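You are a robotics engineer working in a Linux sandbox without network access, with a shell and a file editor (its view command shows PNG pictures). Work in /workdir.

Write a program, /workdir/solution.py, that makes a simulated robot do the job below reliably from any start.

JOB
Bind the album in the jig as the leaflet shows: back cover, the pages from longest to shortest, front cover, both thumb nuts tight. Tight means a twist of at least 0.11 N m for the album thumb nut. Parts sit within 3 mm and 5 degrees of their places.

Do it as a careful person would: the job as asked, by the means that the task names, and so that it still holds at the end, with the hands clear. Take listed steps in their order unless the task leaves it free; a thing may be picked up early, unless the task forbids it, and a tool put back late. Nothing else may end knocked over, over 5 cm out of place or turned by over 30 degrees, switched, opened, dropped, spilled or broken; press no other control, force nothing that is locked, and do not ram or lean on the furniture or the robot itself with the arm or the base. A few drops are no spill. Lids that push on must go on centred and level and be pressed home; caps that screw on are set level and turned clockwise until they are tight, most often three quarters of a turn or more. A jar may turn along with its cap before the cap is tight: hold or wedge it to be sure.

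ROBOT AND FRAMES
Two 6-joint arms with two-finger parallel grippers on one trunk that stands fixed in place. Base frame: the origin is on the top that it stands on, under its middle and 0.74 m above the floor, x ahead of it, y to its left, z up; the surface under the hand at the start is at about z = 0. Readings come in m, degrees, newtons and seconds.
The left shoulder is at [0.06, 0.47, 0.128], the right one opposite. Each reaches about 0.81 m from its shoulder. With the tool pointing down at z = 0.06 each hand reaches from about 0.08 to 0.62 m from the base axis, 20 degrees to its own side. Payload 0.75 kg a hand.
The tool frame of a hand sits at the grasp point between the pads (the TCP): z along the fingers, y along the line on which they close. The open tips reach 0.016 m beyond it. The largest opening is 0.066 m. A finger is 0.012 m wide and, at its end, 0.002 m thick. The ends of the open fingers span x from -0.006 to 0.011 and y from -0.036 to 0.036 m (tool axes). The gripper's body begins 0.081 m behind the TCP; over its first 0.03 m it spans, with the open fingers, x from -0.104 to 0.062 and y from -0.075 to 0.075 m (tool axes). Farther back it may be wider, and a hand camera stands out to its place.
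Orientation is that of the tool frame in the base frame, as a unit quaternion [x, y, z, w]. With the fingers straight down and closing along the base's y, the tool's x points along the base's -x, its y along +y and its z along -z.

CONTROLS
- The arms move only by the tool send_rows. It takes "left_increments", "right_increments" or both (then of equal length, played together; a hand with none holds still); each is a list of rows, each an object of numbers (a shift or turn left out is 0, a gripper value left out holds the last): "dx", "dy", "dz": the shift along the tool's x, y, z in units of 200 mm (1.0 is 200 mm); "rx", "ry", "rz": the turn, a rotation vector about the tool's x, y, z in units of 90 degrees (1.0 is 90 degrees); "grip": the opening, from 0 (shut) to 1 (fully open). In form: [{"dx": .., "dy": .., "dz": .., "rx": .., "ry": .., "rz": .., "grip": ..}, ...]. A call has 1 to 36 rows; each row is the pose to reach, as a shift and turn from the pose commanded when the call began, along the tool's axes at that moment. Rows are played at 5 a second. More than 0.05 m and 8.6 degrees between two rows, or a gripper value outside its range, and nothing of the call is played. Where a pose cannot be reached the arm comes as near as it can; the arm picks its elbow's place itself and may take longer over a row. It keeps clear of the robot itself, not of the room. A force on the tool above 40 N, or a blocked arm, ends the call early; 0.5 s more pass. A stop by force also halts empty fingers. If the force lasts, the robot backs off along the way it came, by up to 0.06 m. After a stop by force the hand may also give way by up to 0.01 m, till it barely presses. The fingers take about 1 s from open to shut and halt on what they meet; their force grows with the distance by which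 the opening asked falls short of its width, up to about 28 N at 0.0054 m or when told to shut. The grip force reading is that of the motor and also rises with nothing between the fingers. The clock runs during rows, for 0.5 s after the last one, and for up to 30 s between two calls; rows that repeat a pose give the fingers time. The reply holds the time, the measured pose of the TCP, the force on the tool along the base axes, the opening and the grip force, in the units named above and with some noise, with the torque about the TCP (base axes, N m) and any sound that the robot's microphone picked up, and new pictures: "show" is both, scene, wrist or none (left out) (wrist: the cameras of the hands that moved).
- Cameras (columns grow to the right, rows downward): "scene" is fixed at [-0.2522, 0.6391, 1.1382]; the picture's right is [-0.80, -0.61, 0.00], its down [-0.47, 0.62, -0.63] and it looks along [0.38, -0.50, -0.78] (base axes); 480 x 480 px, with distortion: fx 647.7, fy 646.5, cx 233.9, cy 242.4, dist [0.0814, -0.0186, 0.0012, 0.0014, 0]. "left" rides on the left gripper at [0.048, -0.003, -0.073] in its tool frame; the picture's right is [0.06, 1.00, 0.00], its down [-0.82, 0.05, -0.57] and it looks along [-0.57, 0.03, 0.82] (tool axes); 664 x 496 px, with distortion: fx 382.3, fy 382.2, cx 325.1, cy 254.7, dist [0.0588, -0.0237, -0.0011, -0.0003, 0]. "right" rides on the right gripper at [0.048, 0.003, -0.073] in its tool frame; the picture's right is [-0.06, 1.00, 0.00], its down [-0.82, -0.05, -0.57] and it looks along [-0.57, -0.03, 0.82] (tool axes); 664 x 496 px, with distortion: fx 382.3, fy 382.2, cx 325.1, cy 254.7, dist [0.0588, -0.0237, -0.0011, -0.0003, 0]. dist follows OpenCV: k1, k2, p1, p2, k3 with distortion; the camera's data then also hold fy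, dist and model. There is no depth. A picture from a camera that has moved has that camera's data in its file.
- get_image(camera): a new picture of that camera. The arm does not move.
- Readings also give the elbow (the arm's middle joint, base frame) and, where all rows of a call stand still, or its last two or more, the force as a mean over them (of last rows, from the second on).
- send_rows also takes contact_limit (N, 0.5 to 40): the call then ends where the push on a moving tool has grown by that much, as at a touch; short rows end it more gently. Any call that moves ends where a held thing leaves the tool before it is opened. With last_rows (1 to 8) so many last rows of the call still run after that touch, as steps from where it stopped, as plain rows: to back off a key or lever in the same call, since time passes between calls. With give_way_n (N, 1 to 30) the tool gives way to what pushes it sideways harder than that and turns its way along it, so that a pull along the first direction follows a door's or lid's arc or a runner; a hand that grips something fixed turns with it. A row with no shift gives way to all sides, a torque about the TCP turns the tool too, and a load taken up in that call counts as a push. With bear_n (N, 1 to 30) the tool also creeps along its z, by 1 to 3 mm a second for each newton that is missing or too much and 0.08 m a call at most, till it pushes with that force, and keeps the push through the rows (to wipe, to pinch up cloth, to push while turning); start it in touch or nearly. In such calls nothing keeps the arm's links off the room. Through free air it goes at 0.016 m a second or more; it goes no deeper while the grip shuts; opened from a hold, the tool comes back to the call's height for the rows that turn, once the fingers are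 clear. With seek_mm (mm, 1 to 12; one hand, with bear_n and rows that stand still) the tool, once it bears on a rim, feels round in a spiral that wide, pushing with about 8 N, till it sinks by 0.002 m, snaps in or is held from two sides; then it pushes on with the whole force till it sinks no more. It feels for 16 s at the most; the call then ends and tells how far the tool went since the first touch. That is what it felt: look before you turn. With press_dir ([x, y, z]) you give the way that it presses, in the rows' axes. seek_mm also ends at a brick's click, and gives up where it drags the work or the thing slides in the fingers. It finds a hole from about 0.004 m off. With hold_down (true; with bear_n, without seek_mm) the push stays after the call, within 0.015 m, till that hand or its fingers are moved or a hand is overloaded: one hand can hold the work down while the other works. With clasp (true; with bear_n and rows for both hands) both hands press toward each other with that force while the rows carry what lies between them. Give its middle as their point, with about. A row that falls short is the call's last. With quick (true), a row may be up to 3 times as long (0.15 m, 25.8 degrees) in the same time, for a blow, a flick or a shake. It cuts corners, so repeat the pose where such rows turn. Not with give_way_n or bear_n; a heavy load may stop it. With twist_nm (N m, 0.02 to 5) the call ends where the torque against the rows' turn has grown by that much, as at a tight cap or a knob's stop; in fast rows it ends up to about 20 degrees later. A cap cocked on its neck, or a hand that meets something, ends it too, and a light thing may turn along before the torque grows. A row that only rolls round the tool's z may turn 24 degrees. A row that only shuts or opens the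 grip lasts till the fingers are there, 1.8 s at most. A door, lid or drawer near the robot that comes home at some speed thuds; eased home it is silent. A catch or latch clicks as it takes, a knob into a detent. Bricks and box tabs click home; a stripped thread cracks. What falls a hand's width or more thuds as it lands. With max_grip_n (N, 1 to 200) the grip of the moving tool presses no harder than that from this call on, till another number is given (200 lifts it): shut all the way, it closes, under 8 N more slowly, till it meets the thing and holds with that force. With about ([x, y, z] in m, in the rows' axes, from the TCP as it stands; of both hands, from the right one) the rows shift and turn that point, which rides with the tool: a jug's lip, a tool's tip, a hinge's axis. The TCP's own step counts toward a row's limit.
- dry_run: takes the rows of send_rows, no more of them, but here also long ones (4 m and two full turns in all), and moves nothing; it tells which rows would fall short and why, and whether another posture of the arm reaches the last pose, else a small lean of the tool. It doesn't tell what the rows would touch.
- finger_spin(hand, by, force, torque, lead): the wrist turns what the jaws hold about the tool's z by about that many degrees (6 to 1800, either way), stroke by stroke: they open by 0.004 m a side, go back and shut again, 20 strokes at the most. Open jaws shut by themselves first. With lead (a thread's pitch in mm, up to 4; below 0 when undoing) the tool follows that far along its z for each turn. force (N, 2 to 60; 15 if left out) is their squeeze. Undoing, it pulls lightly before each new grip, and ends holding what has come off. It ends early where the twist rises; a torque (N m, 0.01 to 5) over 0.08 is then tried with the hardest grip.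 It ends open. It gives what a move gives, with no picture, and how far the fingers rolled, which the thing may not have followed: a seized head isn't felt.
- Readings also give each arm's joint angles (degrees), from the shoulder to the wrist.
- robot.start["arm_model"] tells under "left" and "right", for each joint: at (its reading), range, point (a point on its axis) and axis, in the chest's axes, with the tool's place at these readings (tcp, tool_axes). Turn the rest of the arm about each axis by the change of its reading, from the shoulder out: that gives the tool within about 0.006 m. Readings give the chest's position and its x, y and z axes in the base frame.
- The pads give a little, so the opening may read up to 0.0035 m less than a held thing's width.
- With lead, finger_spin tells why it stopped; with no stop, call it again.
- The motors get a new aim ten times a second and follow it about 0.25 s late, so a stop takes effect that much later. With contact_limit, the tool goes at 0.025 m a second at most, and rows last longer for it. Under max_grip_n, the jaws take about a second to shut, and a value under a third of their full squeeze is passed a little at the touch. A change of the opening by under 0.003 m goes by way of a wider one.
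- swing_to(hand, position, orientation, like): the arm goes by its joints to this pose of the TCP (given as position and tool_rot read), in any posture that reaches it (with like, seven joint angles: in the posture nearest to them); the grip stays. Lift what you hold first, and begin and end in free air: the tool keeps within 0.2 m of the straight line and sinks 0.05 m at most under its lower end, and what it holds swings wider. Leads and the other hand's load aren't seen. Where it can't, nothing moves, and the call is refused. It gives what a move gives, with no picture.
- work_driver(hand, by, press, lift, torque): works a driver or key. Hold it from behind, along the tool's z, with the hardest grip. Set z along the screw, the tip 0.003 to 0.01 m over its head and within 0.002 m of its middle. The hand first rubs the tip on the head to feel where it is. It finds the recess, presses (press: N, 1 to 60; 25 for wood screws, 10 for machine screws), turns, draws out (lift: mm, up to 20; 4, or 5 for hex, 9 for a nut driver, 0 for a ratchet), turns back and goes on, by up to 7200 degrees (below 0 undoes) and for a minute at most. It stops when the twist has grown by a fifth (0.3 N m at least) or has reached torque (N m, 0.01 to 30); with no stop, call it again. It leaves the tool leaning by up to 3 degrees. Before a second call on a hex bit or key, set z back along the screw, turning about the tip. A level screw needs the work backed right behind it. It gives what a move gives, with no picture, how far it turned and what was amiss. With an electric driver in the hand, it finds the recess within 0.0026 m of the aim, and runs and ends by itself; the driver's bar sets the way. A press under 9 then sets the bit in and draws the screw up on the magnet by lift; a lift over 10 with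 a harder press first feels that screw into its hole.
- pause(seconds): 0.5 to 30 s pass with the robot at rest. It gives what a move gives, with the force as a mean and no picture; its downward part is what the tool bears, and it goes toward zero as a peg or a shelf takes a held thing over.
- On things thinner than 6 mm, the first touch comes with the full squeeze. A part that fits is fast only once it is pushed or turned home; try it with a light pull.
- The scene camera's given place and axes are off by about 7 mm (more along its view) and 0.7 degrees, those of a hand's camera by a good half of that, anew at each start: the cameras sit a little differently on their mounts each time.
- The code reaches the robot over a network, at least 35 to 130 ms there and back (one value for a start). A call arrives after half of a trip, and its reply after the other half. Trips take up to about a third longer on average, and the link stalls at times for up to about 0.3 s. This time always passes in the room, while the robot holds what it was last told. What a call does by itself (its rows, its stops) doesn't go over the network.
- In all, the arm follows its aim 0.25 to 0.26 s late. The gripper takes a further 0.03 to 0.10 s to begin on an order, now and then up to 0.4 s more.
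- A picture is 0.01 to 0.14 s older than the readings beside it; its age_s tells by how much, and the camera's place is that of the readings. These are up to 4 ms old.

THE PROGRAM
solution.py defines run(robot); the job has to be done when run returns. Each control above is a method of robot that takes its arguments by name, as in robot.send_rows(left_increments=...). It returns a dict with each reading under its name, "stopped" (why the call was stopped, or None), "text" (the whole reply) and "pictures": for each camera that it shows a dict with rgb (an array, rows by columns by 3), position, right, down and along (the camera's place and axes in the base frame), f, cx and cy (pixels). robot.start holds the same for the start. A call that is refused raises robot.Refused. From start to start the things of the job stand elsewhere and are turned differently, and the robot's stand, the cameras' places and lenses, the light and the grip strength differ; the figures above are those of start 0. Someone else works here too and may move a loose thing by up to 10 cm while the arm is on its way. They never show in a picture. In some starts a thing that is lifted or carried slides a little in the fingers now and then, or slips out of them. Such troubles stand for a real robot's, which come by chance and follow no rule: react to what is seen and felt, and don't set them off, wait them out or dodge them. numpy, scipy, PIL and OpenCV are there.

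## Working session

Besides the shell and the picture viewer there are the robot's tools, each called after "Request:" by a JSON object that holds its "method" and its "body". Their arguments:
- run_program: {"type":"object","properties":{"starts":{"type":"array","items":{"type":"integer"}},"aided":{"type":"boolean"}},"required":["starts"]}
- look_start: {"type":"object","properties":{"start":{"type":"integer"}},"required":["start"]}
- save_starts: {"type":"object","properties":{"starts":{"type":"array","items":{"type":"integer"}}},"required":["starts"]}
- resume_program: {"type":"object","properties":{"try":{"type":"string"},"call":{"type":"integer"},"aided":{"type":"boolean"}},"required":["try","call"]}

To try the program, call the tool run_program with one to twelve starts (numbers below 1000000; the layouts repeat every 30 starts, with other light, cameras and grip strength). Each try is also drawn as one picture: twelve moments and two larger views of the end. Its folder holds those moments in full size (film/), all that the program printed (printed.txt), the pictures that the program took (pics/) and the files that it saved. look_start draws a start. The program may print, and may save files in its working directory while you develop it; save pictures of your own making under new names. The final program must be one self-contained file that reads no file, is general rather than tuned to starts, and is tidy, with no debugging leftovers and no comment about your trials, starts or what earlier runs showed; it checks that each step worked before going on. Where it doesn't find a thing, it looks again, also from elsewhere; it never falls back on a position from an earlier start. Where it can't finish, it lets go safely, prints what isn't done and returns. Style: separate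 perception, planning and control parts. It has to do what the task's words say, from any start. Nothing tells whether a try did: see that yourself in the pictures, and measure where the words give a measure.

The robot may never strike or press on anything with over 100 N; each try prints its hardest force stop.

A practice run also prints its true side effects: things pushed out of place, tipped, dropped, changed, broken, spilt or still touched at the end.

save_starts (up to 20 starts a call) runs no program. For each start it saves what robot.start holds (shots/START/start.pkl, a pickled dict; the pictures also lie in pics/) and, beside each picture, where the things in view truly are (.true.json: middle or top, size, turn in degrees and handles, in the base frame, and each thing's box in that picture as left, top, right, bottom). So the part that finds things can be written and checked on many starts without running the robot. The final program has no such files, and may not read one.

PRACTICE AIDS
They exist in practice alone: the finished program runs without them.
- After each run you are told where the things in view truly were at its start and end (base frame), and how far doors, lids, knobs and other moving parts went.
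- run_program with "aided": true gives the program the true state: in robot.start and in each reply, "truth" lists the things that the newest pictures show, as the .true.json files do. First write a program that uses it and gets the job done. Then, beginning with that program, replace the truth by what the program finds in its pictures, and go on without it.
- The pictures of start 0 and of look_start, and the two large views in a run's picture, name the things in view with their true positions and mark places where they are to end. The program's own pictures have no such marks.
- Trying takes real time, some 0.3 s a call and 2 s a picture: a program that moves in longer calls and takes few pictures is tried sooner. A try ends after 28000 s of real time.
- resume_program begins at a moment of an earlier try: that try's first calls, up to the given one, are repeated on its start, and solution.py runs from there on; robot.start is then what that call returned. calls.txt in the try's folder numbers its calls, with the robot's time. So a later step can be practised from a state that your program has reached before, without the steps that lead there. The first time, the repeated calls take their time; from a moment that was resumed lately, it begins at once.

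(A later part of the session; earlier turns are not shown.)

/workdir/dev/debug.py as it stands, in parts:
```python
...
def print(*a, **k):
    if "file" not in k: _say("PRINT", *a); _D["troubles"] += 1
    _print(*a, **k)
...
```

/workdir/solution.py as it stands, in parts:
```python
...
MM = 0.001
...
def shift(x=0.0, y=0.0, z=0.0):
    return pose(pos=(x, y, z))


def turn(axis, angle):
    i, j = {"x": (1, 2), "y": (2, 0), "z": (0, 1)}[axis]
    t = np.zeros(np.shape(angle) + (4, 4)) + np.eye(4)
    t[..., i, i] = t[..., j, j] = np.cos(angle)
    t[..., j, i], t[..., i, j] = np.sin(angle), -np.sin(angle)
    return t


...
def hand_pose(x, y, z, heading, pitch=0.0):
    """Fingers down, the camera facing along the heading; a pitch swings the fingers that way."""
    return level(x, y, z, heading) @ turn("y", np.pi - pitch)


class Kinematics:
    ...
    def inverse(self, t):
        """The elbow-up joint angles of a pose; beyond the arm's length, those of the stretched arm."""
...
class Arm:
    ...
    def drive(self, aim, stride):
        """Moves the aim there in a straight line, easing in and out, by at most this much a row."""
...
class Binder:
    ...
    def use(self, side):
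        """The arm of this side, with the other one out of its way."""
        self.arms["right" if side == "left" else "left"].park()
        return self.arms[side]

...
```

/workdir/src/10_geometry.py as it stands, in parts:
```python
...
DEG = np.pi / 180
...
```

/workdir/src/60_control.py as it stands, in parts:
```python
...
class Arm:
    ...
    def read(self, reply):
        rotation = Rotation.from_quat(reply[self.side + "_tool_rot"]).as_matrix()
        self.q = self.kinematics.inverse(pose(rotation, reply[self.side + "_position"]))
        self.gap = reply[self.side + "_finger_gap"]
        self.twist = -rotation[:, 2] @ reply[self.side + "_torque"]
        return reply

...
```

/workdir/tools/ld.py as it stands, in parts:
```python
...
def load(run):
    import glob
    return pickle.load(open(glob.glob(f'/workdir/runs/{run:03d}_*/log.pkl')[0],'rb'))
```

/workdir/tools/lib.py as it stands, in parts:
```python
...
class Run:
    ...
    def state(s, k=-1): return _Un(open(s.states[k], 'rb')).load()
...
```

View /workdir/view/m.png

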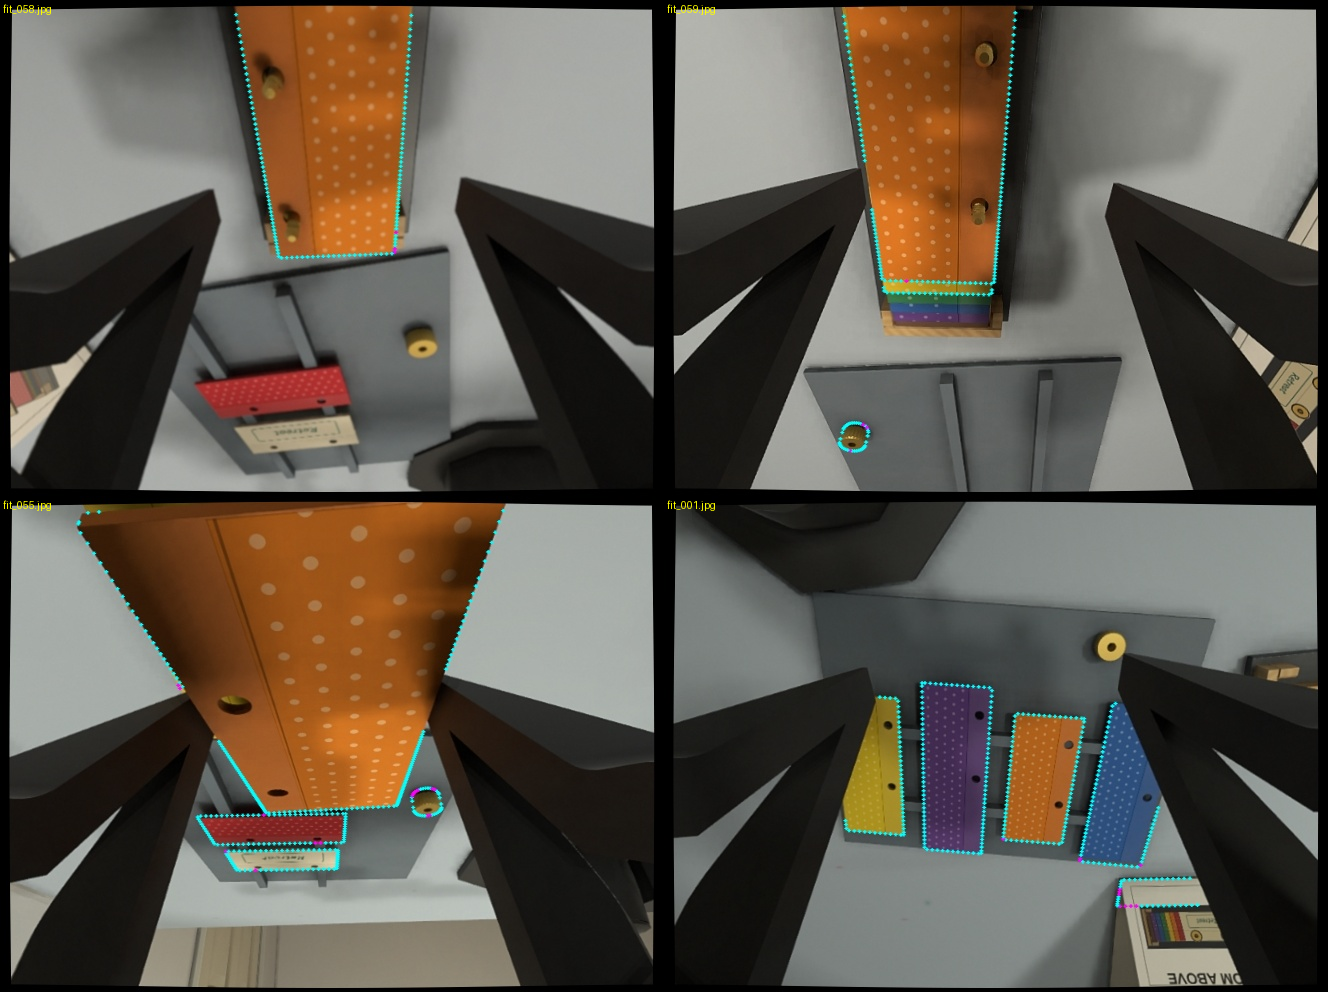

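```bash
cd /workdir && cat > tools/t20.py <<'E'
exec(open('tools/lib.py').read())
for tag in ['028_start33','028_start32']:
    R=Run(tag); b=R.state(); M=R.D['moves']
    k=b.models['right'].kinematics
    print(tag,len(M),k.sense,k.crook/DEG,k.upper,k.fore,k.hand)
    for side,t,a0,q0,g,a1,q1 in M:
        if side=='right' and (180<t<226 if tag.endswith('33') else 380<t<403):
            print('%.1f'%t,'want',((g-q0)/DEG)[[0,1,2,4]],'daim',((a1-a0)/DEG)[[0,1,2,4]],'dq',((q1-q0)/DEG)[[0,1,2,4]],'lead',((a1-q1)/DEG)[[0,1,2,4]],'q',(q1/DEG)[[1,2,4]].round(0))
E
python3 tools/t20.py
```

```text
028_start33 204 [1. 1. 1. 1. 1. 1.] 11.229406345898587 0.30586132086753637 0.30003889748678103 0.19975719580871784
180.9 want [ 0.   -5.66 -4.37  9.25] daim [ 0.   -5.66 -4.37  9.25] dq [ 0.06 -5.76 -4.1   9.03] lead [-0.15 -0.07 -0.92  0.47] q [ -6. 126.  52.]
184.1 want [ 21.07  43.97 -64.05  15.39] daim [ 21.51  45.06 -63.98  15.34] dq [ 21.27  44.43 -64.25  15.72] lead [ 0.09  0.56 -0.65  0.08] q [38. 62. 68.]
187.0 want [  3.46  17.01 -32.18  14.99] daim [  3.58  17.53 -33.16  15.71] dq [  3.69  17.17 -32.06  15.09] lead [-0.04  0.9  -1.7   0.67] q [56. 30. 83.]
188.2 want [-0.23 -0.48  2.03 -1.84] daim [-0.49 -0.    2.06 -1.27] dq [-0.16  0.97  0.8  -0.9 ] lead [-0.37 -0.07 -0.45  0.3 ] q [56. 30. 82.]
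190.7 want [-0.05 -1.94  4.26 -3.55] daim [ 0.   -3.03  4.24 -3.54] dq [-0.06 -1.03  2.35 -2.49] lead [-0.3  -2.03  1.34 -0.69] q [55. 33. 80.]
191.6 want [ 0.01 -0.91  2.04 -1.19] daim [ 0.   -0.73  1.7  -0.91] dq [ 0.01 -0.87  1.65 -0.75] lead [-0.32 -1.89  1.38 -0.84] q [55. 34. 79.]
193.0 want [-0.01 -0.05  0.83 -0.85] daim [ 0.    1.22  0.5  -0.58] dq [ 0.01 -0.13  1.34 -1.08] lead [-0.32 -0.54  0.55 -0.34] q [54. 36. 78.]
194.0 want [-0.02  0.12  0.73 -0.98] daim [ 0.    0.37  0.18 -0.54] dq [-0.03  0.1   0.05 -0.28] lead [-0.29 -0.27  0.68 -0.61] q [55. 36. 78.]
195.0 want [ 0.01  0.02  0.78 -0.81] daim [ 0.    0.09  0.61 -0.68] dq [ 0.04 -0.    0.59 -0.82] lead [-0.33 -0.18  0.7  -0.47] q [55. 36. 77.]
196.2 want [-0.02  0.04  0.43 -0.22] daim [-0.06 -1.38  1.06 -0.76] dq [-0.14 -0.06  1.39 -1.18] lead [-0.25 -1.5   0.37 -0.05] q [54. 38. 76.]
198.9 want [ 0.17  0.46  0.38 -0.62] daim [ 0.44  1.36  0.72 -0.93] dq [ 0.09 -0.15  0.97 -1.01] lead [0.13 0.12 0.04 0.03] q [54. 39. 75.]
199.9 want [ 0.08  0.65 -0.38  0.17] daim [ 0.1   0.24  0.48 -0.57] dq [ 0.    0.38 -0.15 -0.18] lead [ 0.23 -0.03  0.67 -0.36] q [55. 39. 74.]
201.0 want [ 0.07  0.4   0.45 -0.42] daim [ 0.07  0.    1.24 -1.11] dq [ 0.13 -0.05  0.44 -0.53] lead [ 0.17  0.03  1.47 -0.94] q [55. 39. 74.]
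202.0 want [-0.06  0.46  0.    0.11] daim [ 0.   -0.    0.92 -0.67] dq [ 0.02 -0.86  1.77 -1.53] lead [ 0.15  0.88  0.62 -0.07] q [54. 41. 72.]
204.0 want [ 0.   -0.21 -8.3   8.07] daim [ 0.   -1.31 -9.2   8.17] dq [ 0.01  0.62 -9.41  8.89] lead [ 0.14 -1.05  0.83 -0.79] q [54. 32. 81.]
206.3 want [ 0.    0.16 -1.07  0.87] daim [ 0.    1.26 -1.07  0.87] dq [ 0.04 -0.02 -0.09 -0.02] lead [ 0.09  0.38 -0.42  0.32] q [54. 32. 81.]
207.7 want [ -3.78 -16.46  30.53 -13.7 ] daim [ -4.16 -17.56  31.43 -13.81] dq [ -3.94 -16.18  31.19 -13.69] lead [-0.12 -0.99 -0.18  0.21] q [38. 63. 67.]
210.8 want [  3.8   17.18 -32.99  15.41] daim [  4.09  18.37 -34.14  15.67] dq [  3.96  17.27 -34.19  16.13] lead [ 0.01  0.14 -0.14 -0.26] q [55. 29. 83.]
212.0 want [-0.15 -0.13  1.46 -0.93] daim [-0.55 -1.79  3.49 -1.87] dq [-0.23  0.1   2.34 -1.61] lead [-0.32 -1.76  1.   -0.51] q [55. 31. 82.]
213.0 want [ 0.07 -0.62  2.35 -2.03] daim [ 0.    0.    1.13 -1.1 ] dq [-0.   -0.02  0.55 -0.64] lead [-0.32 -1.74  1.57 -0.97] q [55. 32. 81.]
213.9 want [ 0.07 -0.59  1.79 -1.38] daim [ 0.   -0.17  0.88 -0.69] dq [-0.01 -0.33  1.76 -1.26] lead [-0.31 -1.57  0.69 -0.4 ] q [55. 33. 80.]
216.6 want [ 0.1  -0.41  1.32 -1.25] daim [ 0.    1.23  0.17 -0.36] dq [-0.03 -0.31  1.41 -0.99] lead [-0.27 -0.04 -0.49  0.19] q [55. 35. 79.]
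217.6 want [ 0.13 -0.11  0.59 -0.9 ] daim [ 0.47  0.39 -1.36  0.  ] dq [ 0.1   0.04 -1.31  0.07] lead [ 0.09  0.31 -0.54  0.11] q [55. 33. 79.]
218.6 want [ 0.02 -0.1   0.38  0.43] daim [ 0.   -1.23  1.35  0.48] dq [0.01 0.02 1.22 0.42] lead [ 0.08 -0.94 -0.41  0.17] q [55. 35. 80.]
219.6 want [ 0.02 -0.17  0.75 -1.47] daim [ 0.   -0.14  0.66 -1.5 ] dq [ 0.02  0.14  0.06 -1.38] lead [ 0.06 -1.22  0.19  0.04] q [55. 35. 78.]
220.6 want [-0.01 -0.31  0.84 -0.24] daim [ 0.   -0.72  1.67 -0.92] dq [-0.01 -0.26  1.12 -0.48] lead [ 0.07 -1.68  0.74 -0.39] q [55. 36. 78.]
221.9 want [ 0.   -0.01  0.79 -0.81] daim [ 0.    1.18  0.57 -0.64] dq [ 0.04 -0.09  0.5  -0.36] lead [ 0.03 -0.4   0.8  -0.67] q [54. 36. 77.]
222.9 want [-0.03  0.09  0.44 -0.61] daim [-0.47  0.22  0.13 -0.36] dq [-0.13 -0.07  0.71 -0.85] lead [-0.32 -0.11  0.22 -0.18] q [54. 37. 76.]
223.9 want [ 0.09  0.2   0.21 -0.25] daim [ 0.    0.    0.47 -0.5 ] dq [-0.    0.14 -0.24  0.1 ] lead [-0.31 -0.24  0.94 -0.78] q [55. 37. 77.]
225.1 want [ 0.1   0.06  0.46 -0.36] daim [ 0.   -1.19  0.71 -0.6 ] dq [-0.01 -0.04  0.59 -0.65] lead [-0.3  -1.4   1.05 -0.73] q [54. 37. 76.]
028_start32 341 [1. 1. 1. 1. 1. 1.] 11.214255957462477 0.3058755624952921 0.29998554965247026 0.1997521058341083
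382.2 want [ 47.88  27.66 -46.45 -17.67] daim [ 47.92  28.97 -46.89 -17.33] dq [ 47.84  28.   -47.25 -16.99] lead [ 0.28  0.19 -0.35 -0.15] q [44. 50. 70.]
385.1 want [-5.79  1.6  -2.59  1.78] daim [-6.17  1.6  -2.59  1.88] dq [-5.94  1.11 -1.8   1.56] lead [ 0.04  0.62 -1.04  0.13] q [45. 48. 72.]
386.3 want [ 0.15  0.55 -0.09 -0.53] daim [ 0.52  0.6  -0.19 -0.53] dq [-0.    0.63 -0.06 -0.49] lead [ 0.56  0.59 -1.17  0.09] q [45. 48. 71.]
387.4 want [ 0.15  0.03  0.78 -0.94] daim [ 0.    0.14  1.48 -0.72] dq [ 0.18  0.43  0.2  -0.63] lead [ 0.38  0.3   0.11 -0.01] q [46. 48. 71.]
388.6 want [-0.03 -0.3   1.22 -1.05] daim [-0.48 -1.25  0.94 -0.76] dq [-0.05 -0.07  0.47 -0.49] lead [-0.05 -0.88  0.58 -0.28] q [46. 49. 70.]
389.6 want [ 0.02 -0.23  0.75 -0.56] daim [ 0.   -0.18  0.68 -0.48] dq [ 0.05 -0.02  0.92 -0.65] lead [-0.09 -1.04  0.34 -0.11] q [46. 50. 70.]
392.0 want [ 0.01 -0.06  0.5  -0.75] daim [ 0.    1.35 -1.03 -0.11] dq [ 0.    0.03 -0.27 -0.1 ] lead [-0.09  0.31 -0.47 -0.1 ] q [46. 50. 70.]
393.0 want [ 0.01 -0.08  0.77 -0.65] daim [ 0.   -1.2   1.71 -0.69] dq [-0.02  0.07  0.97 -0.65] lead [-0.07 -0.96  0.27 -0.15] q [46. 51. 69.]
394.0 want [ 0.02 -0.01  0.38 -0.71] daim [ 0.    1.39 -1.15 -0.  ] dq [ 0.   -0.06 -0.14 -0.17] lead [-0.08  0.49 -0.74  0.03] q [46. 50. 69.]
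395.1 want [ 0.02  0.09  0.68 -0.73] daim [ 0.    0.06  1.64 -0.79] dq [-0.    0.24  0.68 -0.68] lead [-0.07  0.3   0.22 -0.08] q [46. 51. 68.]
396.1 want [ 0.02  0.04  0.66 -0.89] daim [ 0.44  0.22  0.27 -0.49] dq [ 0.04  0.07  0.25 -0.56] lead [ 0.32  0.46  0.24 -0.02] q [46. 51. 68.]
397.1 want [-0.02  0.    0.51 -0.46] daim [ 0.    0.    0.58 -0.54] dq [ 0.02  0.01  0.75 -0.63] lead [0.3  0.45 0.08 0.07] q [46. 52. 67.]
398.0 want [-0.04  0.1   0.09 -0.25] daim [0.   0.17 0.   0.  ] dq [ 0.03  0.77 -0.63  0.94] lead [ 0.27 -0.15  0.71 -0.87] q [47. 51. 68.]
400.5 want [-0.11 -0.09  1.91 -2.86] daim [-0.57  0.    1.65 -2.57] dq [-0.12 -0.07  1.43 -2.63] lead [-0.18 -0.07  0.93 -0.81] q [47. 53. 65.]
401.6 want [ 0.01 -0.02  0.48 -0.23] daim [ 0.   -1.31  0.9  -0.66] dq [-0.05 -0.76  1.67 -1.69] lead [-0.14 -0.63  0.16  0.22] q [46. 55. 64.]
402.8 want [ 0.06  0.73 -1.19  1.46] daim [ 0.53  1.68 -1.81  1.25] dq [ 0.13  0.76 -1.6   1.8 ] lead [ 0.26  0.3  -0.05 -0.34] q [47. 53. 65.]
```

```bash
cd /workdir && cat dev/ctl_test.py | head -20; python3 -c "
import pickle,glob
s=pickle.load(open(glob.glob('shots/*/start.pkl')[0],'rb'))
for k,v in s.items():
    if k not in ('pictures','arm_model','text'): print(k,v)
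"; grep -h TEXT runs/028*/log.txt | cut -c20-200 | sort | uniq -c | sort -rn | head; tail -5 runs/028_start33/calls.txt
```

```text
class Arm2(Arm):
    TRAIL = np.array([0.19, 0.55, 0.45, 0.1, 0.05, 0.2]) * DEG
    SLACK = np.array([0.06, 0.05, 0.1, 0.15, 0.1, 0.25]) * DEG
    lead = np.zeros(6); gain = 1; keep = 0.4 * DEG

    def move2(self, tool, stride=35 * MM):
        now = self.tool()
        twist = unstep(inv(tool) @ now)[3:]
        goal = self.model.readings_for(tool @ step(np.r_[0, 0, 0, np.clip(twist, -self.keep, self.keep) * (abs(twist) < 2 * self.keep)]))
        rest = goal - self.q
        needed = abs(rest) > self.SLACK
        way = np.where(needed, np.sign(rest), self.way)
        lead = self.lead + self.gain * (self.aim - self.q - self.lead) + self.TRAIL * (way - self.way)
        aim = np.where(needed, goal + np.clip(lead, -2 * DEG, 2 * DEG), self.aim)
        self.way, self.lead = way, aim - np.where(needed, goal, self.q)
        self.drive(aim, stride)


stopped None
t 0.0
left_position [0.4268, 0.3292, 0.2152]
left_tool_rot [0.001, 1.0, 0.003, -0.01]
left_ft_force [-0.5, 0.3, 0.1]
left_torque [-0.02, -0.02, 0.0]
left_finger_gap 0.0661
left_grip_force 0.2
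left_joint angles [21.0, 7.3, 0.0, 83.3, 0.0, 90.6, 20.9]
left_elbow [0.1507, 0.4333, 0.4198]
right_position [0.3457, -0.0617, 0.2133]
right_tool_rot [-0.004, 1.0, -0.009, -0.007]
right_ft_force [-0.1, 0.0, -0.6]
right_torque [0.0, -0.01, 0.01]
right_finger_gap 0.0662
right_grip_force 0.0
right_joint angles [55.0, 31.9, 0.0, 46.1, 0.1, 103.3, 54.4]
right_elbow [0.1781, -0.3001, 0.3488]
chest position [-0.0, -0.0001, 0.128]
chest axes [[1.0, 0.0, 0.0], [0.0, 1.0, 0.0], [0.0, 0.0, 1.0]]
333 464.6 s pause
334 464.7 s get_image
335 466.2 s send_rows
336 467.2 s send_rows
337 468.4 s send_rows
```

```bash
cd /workdir && cat > dev/ctl_test2.py <<'E'


def run(robot):
    import pickle
    b = Binder(robot); arm = b.use("right"); k = arm.kinematics; out = []
    last = {}
    old = Arm.read
    def read(s, r): last["r"] = {a: c for a, c in r.items() if a.startswith("right") or a == "t"}; return old(s, r)
    Arm.read = read
    base = k.inverse(shift(0.241, 0.131, 0.115) @ turn("x", 10 * DEG) @ hand_pose(0, 0, 0, 0, -20 * DEG))
    for bend in (34, 50):
        q = base.copy(); d = bend * DEG - q[2]; q[[1, 2, 4]] += np.array([-0.52, 1, -0.48]) * d
        arm.drive(q, 35 * MM); out.append(("base", arm.aim.copy(), arm.q.copy(), last["r"]))
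        for name, v, n in (("elbow", (0, 0, .4, 0, 0, 0), 6), ("shoulder", (0, -.4, 0, 0, 0, 0), 8), ("wrist", (0, 0, 0, 0, .4, 0), 4),
                           ("null", (0, -.3, .6, 0, -.3, 0), 8), ("down", (0, 0, .7, 0, -.7, 0), 5)):
            for sg in (1, -1):
                for _ in range(n):
                    arm.drive(arm.aim + sg * np.array(v) * DEG, 8 * MM); out.append((name, arm.aim.copy(), arm.q.copy(), last["r"]))
    pickle.dump(out, open("ctl.pkl", "wb"))
E
cat src/*.py dev/ctl_test2.py > solution.py
```

```text
(no output)
```

Request:
{"method": "run_program", "body": {"starts": [33], "aided": true}}

```text
start 33: the program ran to its end; ended at 129 s after 127 calls; force stops 0; side effects: none; picture: runs/029_start33/film.png
truly, at the start (base frame, m): binding jig middle [0.266, 0.134, 0.013], turned 0.0 degrees; album back cover middle [0.329, 0.249, 0.034], turned 0.0 degrees; album page middle [0.315, -0.241, 0.018], turned -3.0 degrees; album page middle [0.323, -0.089, 0.018], turned -3.0 degrees; album page middle [0.327, 0.477, 0.018], turned 0.0 degrees; album page middle [0.311, -0.317, 0.018], turned -3.0 degrees; album page middle [0.319, -0.165, 0.018], turned -3.0 degrees; album page middle [0.328, 0.325, 0.018], turned 0.0 degrees; album front cover middle [0.328, 0.401, 0.018], turned 0.0 degrees; album thumb nut middle [0.199, -0.121, 0.013], turned -93.0 degrees; second album board middle [0.292, -0.202, 0.008], turned -93.0 degrees; album leaflet middle [0.581, 0.08, 0.133], turned -89.0 degrees; first album board middle [0.303, 0.363, 0.008], turned -90.0 degrees
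truly, at the end (base frame, m): binding jig middle [0.266, 0.134, 0.013], turned 0.0 degrees; album back cover middle [0.329, 0.249, 0.034], turned 0.0 degrees; album page middle [0.315, -0.241, 0.018], turned -3.0 degrees; album page middle [0.323, -0.089, 0.018], turned -3.0 degrees; album page middle [0.327, 0.477, 0.018], turned 0.0 degrees; album page middle [0.311, -0.317, 0.018], turned -3.0 degrees; album page middle [0.319, -0.165, 0.018], turned -3.0 degrees; album page middle [0.328, 0.325, 0.018], turned 0.0 degrees; album front cover middle [0.328, 0.401, 0.018], turned 0.0 degrees; album thumb nut middle [0.206, 0.287, 0.013], turned -90.0 degrees; album thumb nut middle [0.199, -0.121, 0.013], turned -93.0 degrees; first album board middle [0.303, 0.363, 0.008], turned -90.0 degrees; second album board middle [0.292, -0.202, 0.008], turned -93.0 degrees; album leaflet middle [0.581, 0.08, 0.133], turned -89.0 degrees
```

```bash
cd /workdir && cat > tools/t21.py <<'E'
exec(open('tools/lib.py').read())
o=pickle.load(open(glob.glob('runs/029*/ctl.pkl')[0],'rb'))
print(o[0][1]/DEG,o[0][3])
a0=o[0][1]
for n,a,q,r in o:
    if n=='base': a0=a; print(a/DEG)
    j=np.array(r['right_joint angles'])[[0,1,3,4,5,6]]
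    print('%-8s'%n,'aim',((a-a0)/DEG)[[1,2,4]],'lead',((a-q)/DEG)[[1,2,4]],'leadJ',(a/DEG-j)[[1,2,4]],'F',r['right_ft_force'][1:],r['right_torque'][0])
E
python3 tools/t21.py
```

```text
[66.31 51.46 34.   22.94 92.68 70.37] {'t': 6.4, 'right_position': [0.2221, 0.0877, 0.1093], 'right_tool_rot': [0.019, 0.981, 0.086, -0.173], 'right_ft_force': [-6.2, -14.7, -2.7], 'right_torque': [0.01, -0.11, 0.03], 'right_finger_gap': 0.0662, 'right_grip_force': 0.0, 'right_joint angles': [66.3, 51.7, 0.0, 33.2, 22.2, 93.3, 70.2], 'right_elbow': [0.1678, -0.2204, 0.2658], "right joints allow a turn about the tool's z of": [100.0, -240.0]}
[66.31 51.46 34.   22.94 92.68 70.37]
base     aim [0. 0. 0.] lead [-0.04  0.45 -0.45] leadJ [-0.24  0.8  -0.62] F [-14.7, -2.7] 0.01
elbow    aim [-0.   0.4 -0. ] lead [ 0.11 -0.12  0.12] leadJ [-0.14  0.5  -0.22] F [-5.5, -0.8] 0.05
elbow    aim [0.  0.8 0. ] lead [-0.2   0.71 -0.53] leadJ [-0.14  0.7  -0.52] F [-1.8, 0.9] -0.11
elbow    aim [0.  1.2 0. ] lead [-0.13  0.22 -0.12] leadJ [-0.14  0.3  -0.12] F [-3.6, -0.9] 0.06
elbow    aim [ 0.   1.6 -0. ] lead [-0.08  0.17  0.12] leadJ [-0.14  0.3  -0.02] F [6.7, 1.6] -0.06
elbow    aim [ 0.  2. -0.] lead [-0.26  0.62 -0.25] leadJ [-0.14  0.4  -0.12] F [3.6, 0.8] 0.04
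elbow    aim [ 0.   2.4 -0. ] lead [-0.1  -0.35  0.1 ] leadJ [-0.14 -0.3   0.08] F [-5.2, -2.3] 0.11
elbow    aim [-0.  2. -0.] lead [-0.1   0.5  -0.57] leadJ [-0.14  0.6  -0.62] F [-12.9, -2.9] 0.09
elbow    aim [-0.   1.6 -0. ] lead [-0.09 -0.34  0.23] leadJ [-0.14 -0.2   0.08] F [1.4, 0.4] -0.03
elbow    aim [-0.   1.2 -0. ] lead [-0.19  0.1  -0.23] leadJ [-0.14  0.1  -0.22] F [-11.1, -3.0] 0.09
elbow    aim [-0.   0.8 -0. ] lead [-0.22  0.52 -0.6 ] leadJ [-0.24  0.5  -0.62] F [-12.4, -1.9] 0.04
elbow    aim [-0.   0.4 -0. ] lead [-0.36  1.2  -0.9 ] leadJ [-0.34  1.1  -0.82] F [-14.4, -2.2] 0.09
elbow    aim [-0.  0. -0.] lead [-0.52  0.24  0.03] leadJ [-0.44  0.1   0.08] F [11.1, 2.3] -0.02
shoulder aim [-0.4  0.  -0. ] lead [-0.66 -0.15 -0.09] leadJ [-0.84  0.2  -0.32] F [-5.1, -3.2] 0.1
shoulder aim [-0.8  0.  -0. ] lead [-1.   -0.   -0.22] leadJ [-1.24  0.4  -0.52] F [-0.7, -2.3] 0.03
shoulder aim [-1.2  0.  -0. ] lead [-1.5   0.57 -0.34] leadJ [-1.54  0.7  -0.42] F [10.3, 0.3] -0.09
shoulder aim [-1.6  0.  -0. ] lead [-1.75  1.24 -0.97] leadJ [-1.94  1.5  -1.22] F [-1.8, -4.4] 0.16
shoulder aim [-2.  0. -0.] lead [-1.71  1.18 -0.62] leadJ [-1.54  0.9  -0.42] F [12.8, 0.6] -0.05
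shoulder aim [-2.4  0.  -0. ] lead [-1.22  0.59 -0.43] leadJ [-1.14  0.4  -0.22] F [16.0, 2.5] -0.1
shoulder aim [-2.8  0.  -0. ] lead [-1.4   0.27 -0.36] leadJ [-1.44  0.4  -0.42] F [7.8, -1.2] -0.04
shoulder aim [-3.2  0.  -0. ] lead [-0.94 -0.08  0.09] leadJ [-1.04  0.    0.08] F [17.0, 1.9] -0.12
shoulder aim [-2.8  0.  -0. ] lead [-0.72  0.56 -0.66] leadJ [-0.64  0.4  -0.52] F [-8.4, -3.0] 0.04
shoulder aim [-2.4  0.  -0. ] lead [-0.14  0.13  0.08] leadJ [-0.24  0.2  -0.02] F [8.0, 2.6] -0.11
shoulder aim [-2.  0. -0.] lead [0.2  0.15 0.13] leadJ [0.16 0.1  0.18] F [6.3, 2.6] -0.08
shoulder aim [-1.6  0.  -0. ] lead [ 0.33 -0.14 -0.03] leadJ [ 0.16  0.1  -0.22] F [-10.5, -2.7] 0.02
shoulder aim [-1.2  0.  -0. ] lead [ 0.52 -0.37  0.17] leadJ [ 0.46 -0.2   0.08] F [-8.9, -1.0] 0.01
shoulder aim [-0.8  0.  -0. ] lead [ 0.13  0.34 -0.33] leadJ [ 0.26  0.   -0.12] F [-13.0, -2.2] 0.08
shoulder aim [-0.4  0.  -0. ] lead [0.53 0.05 0.28] leadJ [0.56 0.   0.28] F [2.6, 3.0] -0.1
shoulder aim [-0.  0. -0.] lead [ 0.42 -0.04  0.2 ] leadJ [0.36 0.   0.18] F [-8.0, -0.1] 0.13
wrist    aim [-0.   0.   0.4] lead [-0.17  0.89 -0.61] leadJ [-0.14  0.9  -0.62] F [-13.6, -2.1] 0.1
wrist    aim [-0.   0.   0.8] lead [-0.03 -0.34  0.23] leadJ [-0.14 -0.1   0.08] F [-6.0, -2.7] 0.11
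wrist    aim [-0.   0.   1.2] lead [-0.11  0.48 -0.25] leadJ [-0.14  0.6  -0.32] F [-0.2, 1.0] -0.06
wrist    aim [-0.   0.   1.6] lead [-0.27  0.71 -0.54] leadJ [-0.14  0.5  -0.42] F [-13.2, -2.9] 0.09
wrist    aim [-0.   0.   1.2] lead [-0.35  0.96 -0.44] leadJ [-0.34  0.9  -0.42] F [6.4, 2.8] -0.08
wrist    aim [-0.   0.   0.8] lead [-0.49  1.4  -1.21] leadJ [-0.44  1.3  -1.12] F [-15.7, -2.6] 0.08
wrist    aim [-0.   0.   0.4] lead [-0.33  0.38 -0.11] leadJ [-0.44  0.6  -0.22] F [-1.7, -0.1] 0.06
wrist    aim [-0.  0. -0.] lead [-0.48  0.73 -0.54] leadJ [-0.44  0.7  -0.42] F [-4.8, -0.1] -0.09
null     aim [-0.3  0.6 -0.3] lead [-0.84  1.45 -0.9 ] leadJ [-0.74  1.3  -0.72] F [-3.6, -0.1] -0.05
null     aim [-0.6  1.2 -0.6] lead [-1.08  1.75 -0.84] leadJ [-1.04  1.6  -0.72] F [9.2, 3.0] -0.07
null     aim [-0.9  1.8 -0.9] lead [-1.38  2.35 -1.14] leadJ [-1.34  2.2  -1.02] F [9.3, 1.3] -0.13
null     aim [-1.2  2.4 -1.2] lead [-1.52  1.22 -0.82] leadJ [-1.54  1.3  -0.82] F [3.6, -0.8] 0.02
null     aim [-1.5  3.  -1.5] lead [-1.8   1.83 -1.  ] leadJ [-1.84  1.9  -1.02] F [12.2, 0.8] -0.11
null     aim [-1.8  3.6 -1.8] lead [-1.95  1.75 -0.91] leadJ [-1.94  1.8  -1.02] F [17.0, 1.3] -0.07
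null     aim [-2.1  4.2 -2.1] lead [-1.44  0.72 -0.14] leadJ [-1.34  0.6  -0.02] F [16.4, 1.4] -0.1
null     aim [-2.4  4.8 -2.4] lead [-1.56  0.93 -0.22] leadJ [-1.44  0.7  -0.12] F [15.8, 0.4] -0.11
null     aim [-2.1  4.2 -2.1] lead [-1.16  0.2   0.17] leadJ [-1.14  0.1   0.18] F [15.7, 1.2] -0.1
null     aim [-1.8  3.6 -1.8] lead [-0.68 -0.72  0.53] leadJ [-0.84 -0.5   0.38] F [-3.1, -3.1] 0.09
null     aim [-1.5  3.  -1.5] lead [-0.5   0.61 -0.5 ] leadJ [-0.54  0.7  -0.62] F [-4.6, -1.6] -0.01
null     aim [-1.2  2.4 -1.2] lead [-0.24  0.1  -0.15] leadJ [-0.24  0.1  -0.22] F [-1.7, -0.9] -0.11
null     aim [-0.9  1.8 -0.9] lead [ 0.15 -0.04  0.07] leadJ [ 0.06  0.2  -0.12] F [-12.7, -2.2] 0.11
null     aim [-0.6  1.2 -0.6] lead [-0.03  0.49 -0.23] leadJ [ 0.06  0.3  -0.12] F [-14.0, -2.9] 0.11
null     aim [-0.3  0.6 -0.3] lead [-0.15  0.68 -0.4 ] leadJ [ 0.06  0.3  -0.22] F [-13.9, -2.0] 0.1
null     aim [-0.  0. -0.] lead [ 0.04  0.41 -0.23] leadJ [-0.14  0.7  -0.42] F [-14.8, -2.4] 0.12
down     aim [-0.   0.7 -0.7] lead [-0.17  1.24 -0.84] leadJ [-0.24  1.4  -0.92] F [-8.3, -0.5] -0.07
down     aim [-0.   1.4 -1.4] lead [-0.18  0.6  -0.08] leadJ [-0.24  0.7  -0.22] F [3.4, 2.1] -0.11
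down     aim [-0.   2.1 -2.1] lead [-0.11  0.58 -0.13] leadJ [-0.24  0.8  -0.32] F [-0.4, 0.6] -0.03
down     aim [-0.   2.8 -2.8] lead [-0.3   0.89 -0.2 ] leadJ [-0.24  0.7  -0.12] F [4.7, 2.3] -0.08
down     aim [-0.   3.5 -3.5] lead [-0.2   0.81 -0.44] leadJ [-0.24  0.9  -0.52] F [-11.3, 0.7] 0.06
down     aim [-0.   2.8 -2.8] lead [-0.24  0.73 -0.48] leadJ [-0.24  0.9  -0.62] F [-14.1, -1.7] 0.09
down     aim [-0.   2.1 -2.1] lead [-0.53  1.24 -0.87] leadJ [-0.34  0.8  -0.62] F [-11.1, -1.5] 0.11
down     aim [-0.   1.4 -1.4] lead [-0.39  1.16 -0.84] leadJ [-0.44  1.2  -0.92] F [-13.6, -2.3] 0.1
down     aim [-0.   0.7 -0.7] lead [-0.44  0.17  0.09] leadJ [-0.34  0.    0.18] F [10.8, 1.8] -0.08
down     aim [-0.  0. -0.] lead [-0.28 -0.7   0.42] leadJ [-0.44 -0.5   0.28] F [-5.9, -2.9] 0.07
[66.31 43.14 50.   22.94 85.   70.37]
base     aim [0. 0. 0.] lead [-1.32  0.42 -0.1 ] leadJ [-1.46  0.6  -0.3 ] F [14.1, 0.4] -0.07
elbow    aim [0.  0.4 0. ] lead [-1.26  0.62 -0.31] leadJ [-1.26  0.6  -0.2 ] F [7.5, -0.6] 0.06
elbow    aim [ 0.   0.8 -0. ] lead [-1.16  0.59 -0.1 ] leadJ [-1.16  0.6  -0.1 ] F [13.5, -0.4] -0.05
elbow    aim [0.  1.2 0. ] lead [-0.96  0.04  0.22] leadJ [-0.96  0.1   0.2 ] F [11.4, -1.2] 0.08
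elbow    aim [-0.   1.6 -0. ] lead [-0.79 -0.2   0.38] leadJ [-0.86 -0.2   0.3 ] F [10.6, -1.0] 0.07
elbow    aim [ 0.  2. -0.] lead [-0.6  -0.51  0.52] leadJ [-0.66 -0.4   0.5 ] F [11.0, -0.8] -0.01
elbow    aim [-0.   2.4 -0. ] lead [-0.55 -0.68  0.62] leadJ [-0.66 -0.5   0.5 ] F [3.0, -2.6] 0.08
elbow    aim [ 0.  2. -0.] lead [-0.57 -0.6   0.33] leadJ [-0.66 -0.5   0.2 ] F [1.0, -1.5] -0.03
elbow    aim [-0.   1.6 -0. ] lead [-0.58 -0.44  0.15] leadJ [-0.66 -0.4   0.1 ] F [-3.9, -2.3] 0.08
elbow    aim [-0.   1.2 -0. ] lead [-0.55 -0.47 -0.04] leadJ [-0.56 -0.3  -0.1 ] F [0.6, -1.4] -0.1
elbow    aim [-0.   0.8 -0. ] lead [-0.58 -0.29 -0.21] leadJ [-0.56 -0.2  -0.2 ] F [-5.1, -2.8] 0.05
elbow    aim [-0.   0.4 -0. ] lead [-0.49 -0.33 -0.14] leadJ [-0.56 -0.1  -0.3 ] F [-4.5, -2.9] 0.0
elbow    aim [-0.  0. -0.] lead [-0.58 -0.41 -0.17] leadJ [-0.56 -0.4  -0.2 ] F [-4.4, -2.5] -0.06
shoulder aim [-0.4  0.  -0. ] lead [-0.93 -0.07 -0.38] leadJ [-0.96  0.   -0.4 ] F [-4.1, -3.5] 0.07
shoulder aim [-0.8  0.  -0. ] lead [-1.16 -0.1   0.03] leadJ [-1.26  0.   -0.1 ] F [6.0, -2.3] 0.01
shoulder aim [-1.2  0.  -0. ] lead [-0.89 -0.16  0.3 ] leadJ [-0.86 -0.2   0.4 ] F [14.1, 0.7] -0.16
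shoulder aim [-1.6  0.  -0. ] lead [-1.15 -0.38 -0.01] leadJ [-1.26 -0.2  -0.2 ] F [2.6, -3.7] 0.05
shoulder aim [-2.  0. -0.] lead [-1.29  0.07 -0.23] leadJ [-1.16 -0.1  -0.1 ] F [6.6, -1.2] -0.03
shoulder aim [-2.4  0.  -0. ] lead [-1.18  0.27 -0.04] leadJ [-1.16  0.3  -0.  ] F [6.1, -1.5] 0.04
shoulder aim [-2.8  0.  -0. ] lead [-1.27  0.04 -0.  ] leadJ [-1.46  0.3  -0.2 ] F [7.3, -1.2] 0.04
shoulder aim [-3.2  0.  -0. ] lead [-0.86 -0.13  0.34] leadJ [-0.86  0.    0.3 ] F [14.3, 1.9] -0.16
shoulder aim [-2.8  0.  -0. ] lead [-0.4  -0.28  0.54] leadJ [-0.46 -0.1   0.4 ] F [9.8, 1.6] -0.1
shoulder aim [-2.4  0.  -0. ] lead [-0.06 -0.31  0.15] leadJ [-0.06 -0.3   0.3 ] F [1.1, -0.4] 0.05
shoulder aim [-2.  0. -0.] lead [ 0.44 -0.51  0.35] leadJ [ 0.34 -0.3   0.3 ] F [0.7, 0.7] -0.1
shoulder aim [-1.6  0.  -0. ] lead [ 0.82 -0.51  0.42] leadJ [ 0.74 -0.4   0.4 ] F [-0.9, 2.2] -0.03
shoulder aim [-1.2  0.  -0. ] lead [ 0.9  -0.51  0.67] leadJ [ 0.94 -0.5   0.6 ] F [0.9, 3.3] -0.09
shoulder aim [-0.8  0.  -0. ] lead [ 0.65 -0.47  0.47] leadJ [ 0.64 -0.5   0.5 ] F [-3.8, 0.7] 0.08
shoulder aim [-0.4  0.  -0. ] lead [ 0.71 -0.53  0.57] leadJ [ 0.64 -0.5   0.5 ] F [-4.5, 0.5] 0.01
shoulder aim [ 0.  0. -0.] lead [ 0.76 -0.57  0.48] leadJ [ 0.74 -0.5   0.4 ] F [-5.8, 0.8] -0.03
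wrist    aim [0.  0.  0.4] lead [ 0.45 -0.28  0.38] leadJ [ 0.54 -0.5   0.5 ] F [0.5, 1.0] 0.02
wrist    aim [0.  0.  0.8] lead [ 0.47 -0.41  0.14] leadJ [ 0.44 -0.4   0.2 ] F [-5.6, -1.2] 0.05
wrist    aim [0.  0.  1.2] lead [ 0.52 -0.54  0.47] leadJ [ 0.44 -0.4   0.4 ] F [-1.5, 0.2] 0.02
wrist    aim [0.  0.  1.6] lead [ 0.45 -0.4   0.17] leadJ [ 0.44 -0.4   0.2 ] F [-6.1, -0.2] 0.08
wrist    aim [0.  0.  1.2] lead [ 0.3   0.02 -0.41] leadJ [ 0.34  0.   -0.4 ] F [-12.2, -1.7] 0.11
wrist    aim [0.  0.  0.8] lead [ 0.17 -0.13  0.07] leadJ [ 0.24 -0.3   0.2 ] F [-4.7, -0.2] 0.11
wrist    aim [0.  0.  0.4] lead [ 0.16  0.16 -0.49] leadJ [ 0.04  0.3  -0.6 ] F [-12.2, -1.2] 0.11
wrist    aim [ 0.  0. -0.] lead [ 0.05 -0.02  0.02] leadJ [ 0.04 -0.1   0.1 ] F [2.5, 0.9] -0.12
null     aim [-0.3  0.6 -0.3] lead [-0.25  0.26 -0.04] leadJ [-0.26  0.1  -0.  ] F [6.7, 1.8] -0.09
null     aim [-0.6  1.2 -0.6] lead [-0.48  0.3  -0.05] leadJ [-0.46  0.3  -0.1 ] F [9.2, 1.6] -0.13
null     aim [-0.9  1.8 -0.9] lead [-0.89  0.47 -0.27] leadJ [-0.76  0.3  -0.1 ] F [12.0, 1.6] -0.12
null     aim [-1.2  2.4 -1.2] lead [-1.07  0.36 -0.24] leadJ [-1.06  0.2  -0.1 ] F [13.3, 0.8] -0.12
null     aim [-1.5  3.  -1.5] lead [-0.93  0.13 -0.19] leadJ [-0.96  0.2  -0.2 ] F [12.6, 0.8] -0.13
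null     aim [-1.8  3.6 -1.8] lead [-0.73 -0.28  0.37] leadJ [-0.76 -0.2   0.2 ] F [12.0, -0.1] -0.04
null     aim [-2.1  4.2 -2.1] lead [-0.95  0.12  0.21] leadJ [-0.96  0.2   0.1 ] F [13.4, -0.1] -0.05
null     aim [-2.4  4.8 -2.4] lead [-1.09  0.25  0.03] leadJ [-1.06  0.1   0.1 ] F [12.8, 0.3] -0.08
null     aim [-2.1  4.2 -2.1] lead [-0.69 -0.51  0.49] leadJ [-0.76 -0.5   0.4 ] F [9.0, -1.3] 0.01
null     aim [-1.8  3.6 -1.8] lead [-0.4  -0.7   0.29] leadJ [-0.36 -0.7   0.2 ] F [-4.0, -3.3] 0.08
null     aim [-1.5  3.  -1.5] lead [-0.11 -0.59  0.12] leadJ [-0.06 -0.6   0.1 ] F [-7.1, -1.7] 0.15
null     aim [-1.2  2.4 -1.2] lead [ 0.15 -0.37  0.02] leadJ [ 0.24 -0.4   0.1 ] F [-6.3, -1.0] 0.03
null     aim [-0.9  1.8 -0.9] lead [ 0.45 -0.95  0.3 ] leadJ [ 0.44 -1.    0.3 ] F [-9.7, -2.2] 0.02
null     aim [-0.6  1.2 -0.6] lead [ 0.5  -0.48  0.05] leadJ [ 0.54 -0.5   0.1 ] F [-11.7, -1.3] 0.1
null     aim [-0.3  0.6 -0.3] lead [ 0.51 -0.46  0.11] leadJ [ 0.54 -0.4   0.1 ] F [-11.6, -1.4] 0.11
null     aim [ 0.  0. -0.] lead [ 0.34 -0.17 -0.1 ] leadJ [ 0.34 -0.2  -0.1 ] F [-11.3, -1.8] 0.09
down     aim [ 0.   0.7 -0.7] lead [ 0.3   0.46 -0.28] leadJ [ 0.34  0.3  -0.2 ] F [3.4, 2.7] -0.08
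down     aim [ 0.   1.4 -1.4] lead [ 0.35  0.35 -0.25] leadJ [ 0.34  0.3  -0.3 ] F [1.8, 2.9] -0.1
down     aim [ 0.   2.1 -2.1] lead [0.39 0.11 0.09] leadJ [ 0.34  0.2  -0.  ] F [2.0, 2.1] -0.11
down     aim [ 0.   2.8 -2.8] lead [ 0.37  0.52 -0.38] leadJ [ 0.34  0.6  -0.4 ] F [1.1, 2.9] -0.04
down     aim [ 0.   3.5 -3.5] lead [ 0.41  0.53 -0.46] leadJ [ 0.34  0.7  -0.6 ] F [0.9, 3.4] -0.09
down     aim [ 0.   2.8 -2.8] lead [ 0.23  0.04 -0.31] leadJ [ 0.24  0.   -0.2 ] F [-9.5, -0.4] 0.12
down     aim [ 0.   2.1 -2.1] lead [ 0.27 -0.35 -0.03] leadJ [ 0.24 -0.4  -0.  ] F [-10.9, -1.3] 0.12
down     aim [ 0.   1.4 -1.4] lead [ 0.28 -0.28 -0.02] leadJ [ 0.24 -0.2  -0.1 ] F [-10.8, -1.4] 0.11
down     aim [ 0.   0.7 -0.7] lead [ 0.23 -0.54  0.13] leadJ [ 0.24 -0.5   0.1 ] F [-8.7, -1.6] 0.15
down     aim [ 0.  0. -0.] lead [ 0.21 -0.5   0.06] leadJ [ 0.24 -0.5  -0.  ] F [-9.4, -2.1] 0.08
```

```bash
cd /workdir && cat > tools/t22.py <<'E'
import glob,json,numpy as np
for s in sorted(glob.glob('shots/*'),key=lambda f:int(f.split('/')[1])):
    f=glob.glob(s+'/pics/*scene*.true.json')
    if not f: continue
    T=json.load(open(f[0]))
    T=T if isinstance(T,list) else T.get('things',T)
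    if s=='shots/0': print(T[0],T[1])
    row=[]
    for t in T:
        n=t.get('name'); m=t.get('middle')
        if n in('binding jig','first album board','second album board','album leaflet'): row.append('%s %s %s'%(n[:6],np.round(m[:2],2),round(t.get('turn',t.get('turned',t.get('yaw',0))))))
    print(s[6:],' | '.join(sorted(row)))
E
python3 tools/t22.py; ls shots/0 shots/0/pics
```

```text
{'name': 'binding jig', 'centre': [0.299, -0.035, 0.013], 'size': [0.2, 0.084, 0.027], 'yaw': 132.0, 'tilt': 0, 'foot_top_z': [0.0, 0.027], 'box': [205, 210, 249, 289]} {'name': 'album back cover', 'centre': [0.321, 0.14, 0.034], 'size': [0.176, 0.056, 0.035], 'yaw': -1.0, 'tilt': 0, 'foot_top_z': [0.016, 0.051], 'box': [171, 282, 207, 325]}
shots/0:
pics
start.pkl

shots/0/pics:
000_left.json
000_left.png
000_left.true.json
000_right.json
000_right.png
000_right.true.json
000_scene.json
000_scene.png
000_scene.true.jsonTraceback (most recent call last):
  File "/workdir/tools/t22.py", line 11, in <module>
    if n in('binding jig','first album board','second album board','album leaflet'): row.append('%s %s %s'%(n[:6],np.round(m[:2],2),round(t.get('turn',t.get('turned',t.get('yaw',0))))))
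                                                                                                                           ~^^^^
TypeError: 'NoneType' object is not subscriptable
```

```bash
cd /workdir && sed -i "s/t.get('middle')/t.get('centre')/; /shots\/0'/d" tools/t22.py && python3 tools/t22.py
```

```text
0 album  [ 0.56 -0.04] -90 | bindin [ 0.3  -0.04] 132 | first  [0.3  0.25] -91 | second [ 0.29 -0.31] -88
1 album  [ 0.57 -0.06] -92 | bindin [ 0.28 -0.08] -90 | first  [0.28 0.21] -88 | second [ 0.3  -0.38] -100
2 album  [0.63 0.06] -92 | bindin [0.34 0.07] -90 | first  [0.34 0.36] -93 | second [ 0.35 -0.23] -93
3 album  [0.58 0.08] -89 | bindin [0.27 0.13] 0 | first  [0.3  0.36] -90 | second [ 0.29 -0.2 ] -93
4 album  [0.53 0.04] -89 | bindin [0.24 0.02] -90 | first  [0.26 0.31] -81 | second [ 0.26 -0.28] -85
5 album  [ 0.58 -0.02] -90 | bindin [ 0.28 -0.03] -90 | first  [0.3  0.26] -85 | second [ 0.29 -0.32] -102
6 album  [ 0.57 -0.08] -90 | bindin [ 0.28 -0.08] -90 | first  [0.32 0.2 ] -91 | second [ 0.31 -0.36] -85
7 album  [0.54 0.01] -89 | bindin [0.24 0.02] -90 | first  [0.25 0.31] -86 | second [ 0.24 -0.26] -86
8 album  [ 0.62 -0.03] -90 | bindin [ 0.34 -0.03] -90 | first  [0.34 0.24] -91 | second [ 0.36 -0.34] -92
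9 album  [ 0.58 -0.09] -89 | bindin [ 0.3  -0.09] -54 | first  [0.32 0.22] -89 | second [ 0.3  -0.37] -94
10 album  [ 0.58 -0.04] -92 | bindin [ 0.27 -0.02] -124 | first  [0.31 0.27] -82 | second [ 0.32 -0.33] -95
11 album  [ 0.63 -0.06] -88 | bindin [ 0.35 -0.04] 5 | first  [0.37 0.21] -92 | second [ 0.36 -0.38] -96
12 album  [ 0.58 -0.05] -88 | bindin [ 0.28 -0.03] -90 | first  [0.31 0.28] -98 | second [ 0.28 -0.32] -94
13 album  [ 0.58 -0.05] -88 | bindin [ 0.3  -0.01] -19 | first  [0.32 0.25] -87 | second [ 0.31 -0.31] -99
14 album  [ 0.58 -0.03] -88 | bindin [ 0.28 -0.03] -90 | first  [0.3  0.28] -100 | second [ 0.29 -0.33] -82
15 album  [ 0.61 -0.07] -87 | bindin [ 0.34 -0.08] -90 | first  [0.34 0.21] -98 | second [ 0.33 -0.36] -89
16 album  [ 0.58 -0.01] -89 | bindin [ 0.28 -0.03] -90 | first  [0.31 0.27] -102 | second [ 0.3  -0.33] -107
17 album  [ 0.57 -0.03] -92 | bindin [0.28 0.04] -173 | first  [0.28 0.27] -92 | second [ 0.28 -0.31] -87
18 album  [0.64 0.05] -91 | bindin [0.34 0.07] -90 | first  [0.34 0.35] -92 | second [ 0.33 -0.22] -102
19 album  [ 0.57 -0.06] -87 | bindin [ 0.28 -0.08] -90 | first  [0.3  0.21] -96 | second [ 0.3  -0.36] -94
20 album  [0.53 0.04] -94 | bindin [0.24 0.02] -90 | first  [0.26 0.3 ] -85 | second [ 0.26 -0.29] -84
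21 album  [ 0.57 -0.06] -88 | bindin [ 0.28 -0.08] -90 | first  [0.28 0.21] -87 | second [ 0.31 -0.36] -86
22 album  [ 0.53 -0.08] -88 | bindin [ 0.25 -0.09] 148 | first  [0.24 0.21] -96 | second [ 0.25 -0.35] -90
23 album  [ 0.62 -0.04] -89 | bindin [ 0.33 -0.04] -57 | first  [0.34 0.27] -96 | second [ 0.36 -0.33] -81
24 album  [0.53 0.02] -91 | bindin [0.24 0.05] 170 | first  [0.27 0.29] -84 | second [ 0.24 -0.25] -89
25 album  [ 0.57 -0.04] -90 | bindin [ 0.28 -0.03] -90 | first  [0.28 0.24] -88 | second [ 0.28 -0.32] -81
26 album  [0.62 0.08] -92 | bindin [0.34 0.07] -90 | first  [0.33 0.36] -95 | second [ 0.36 -0.22] -86
27 album  [ 0.57 -0.01] -93 | bindin [ 0.28 -0.03] -90 | first  [0.29 0.26] -96 | second [ 0.31 -0.33] -94
28 album  [ 0.62 -0.03] -87 | bindin [ 0.34 -0.03] -90 | first  [0.36 0.25] -92 | second [ 0.33 -0.31] -91
29 album  [ 0.53 -0.07] -90 | bindin [ 0.23 -0.04] -27 | first  [0.25 0.21] -88 | second [ 0.27 -0.36] -96
```

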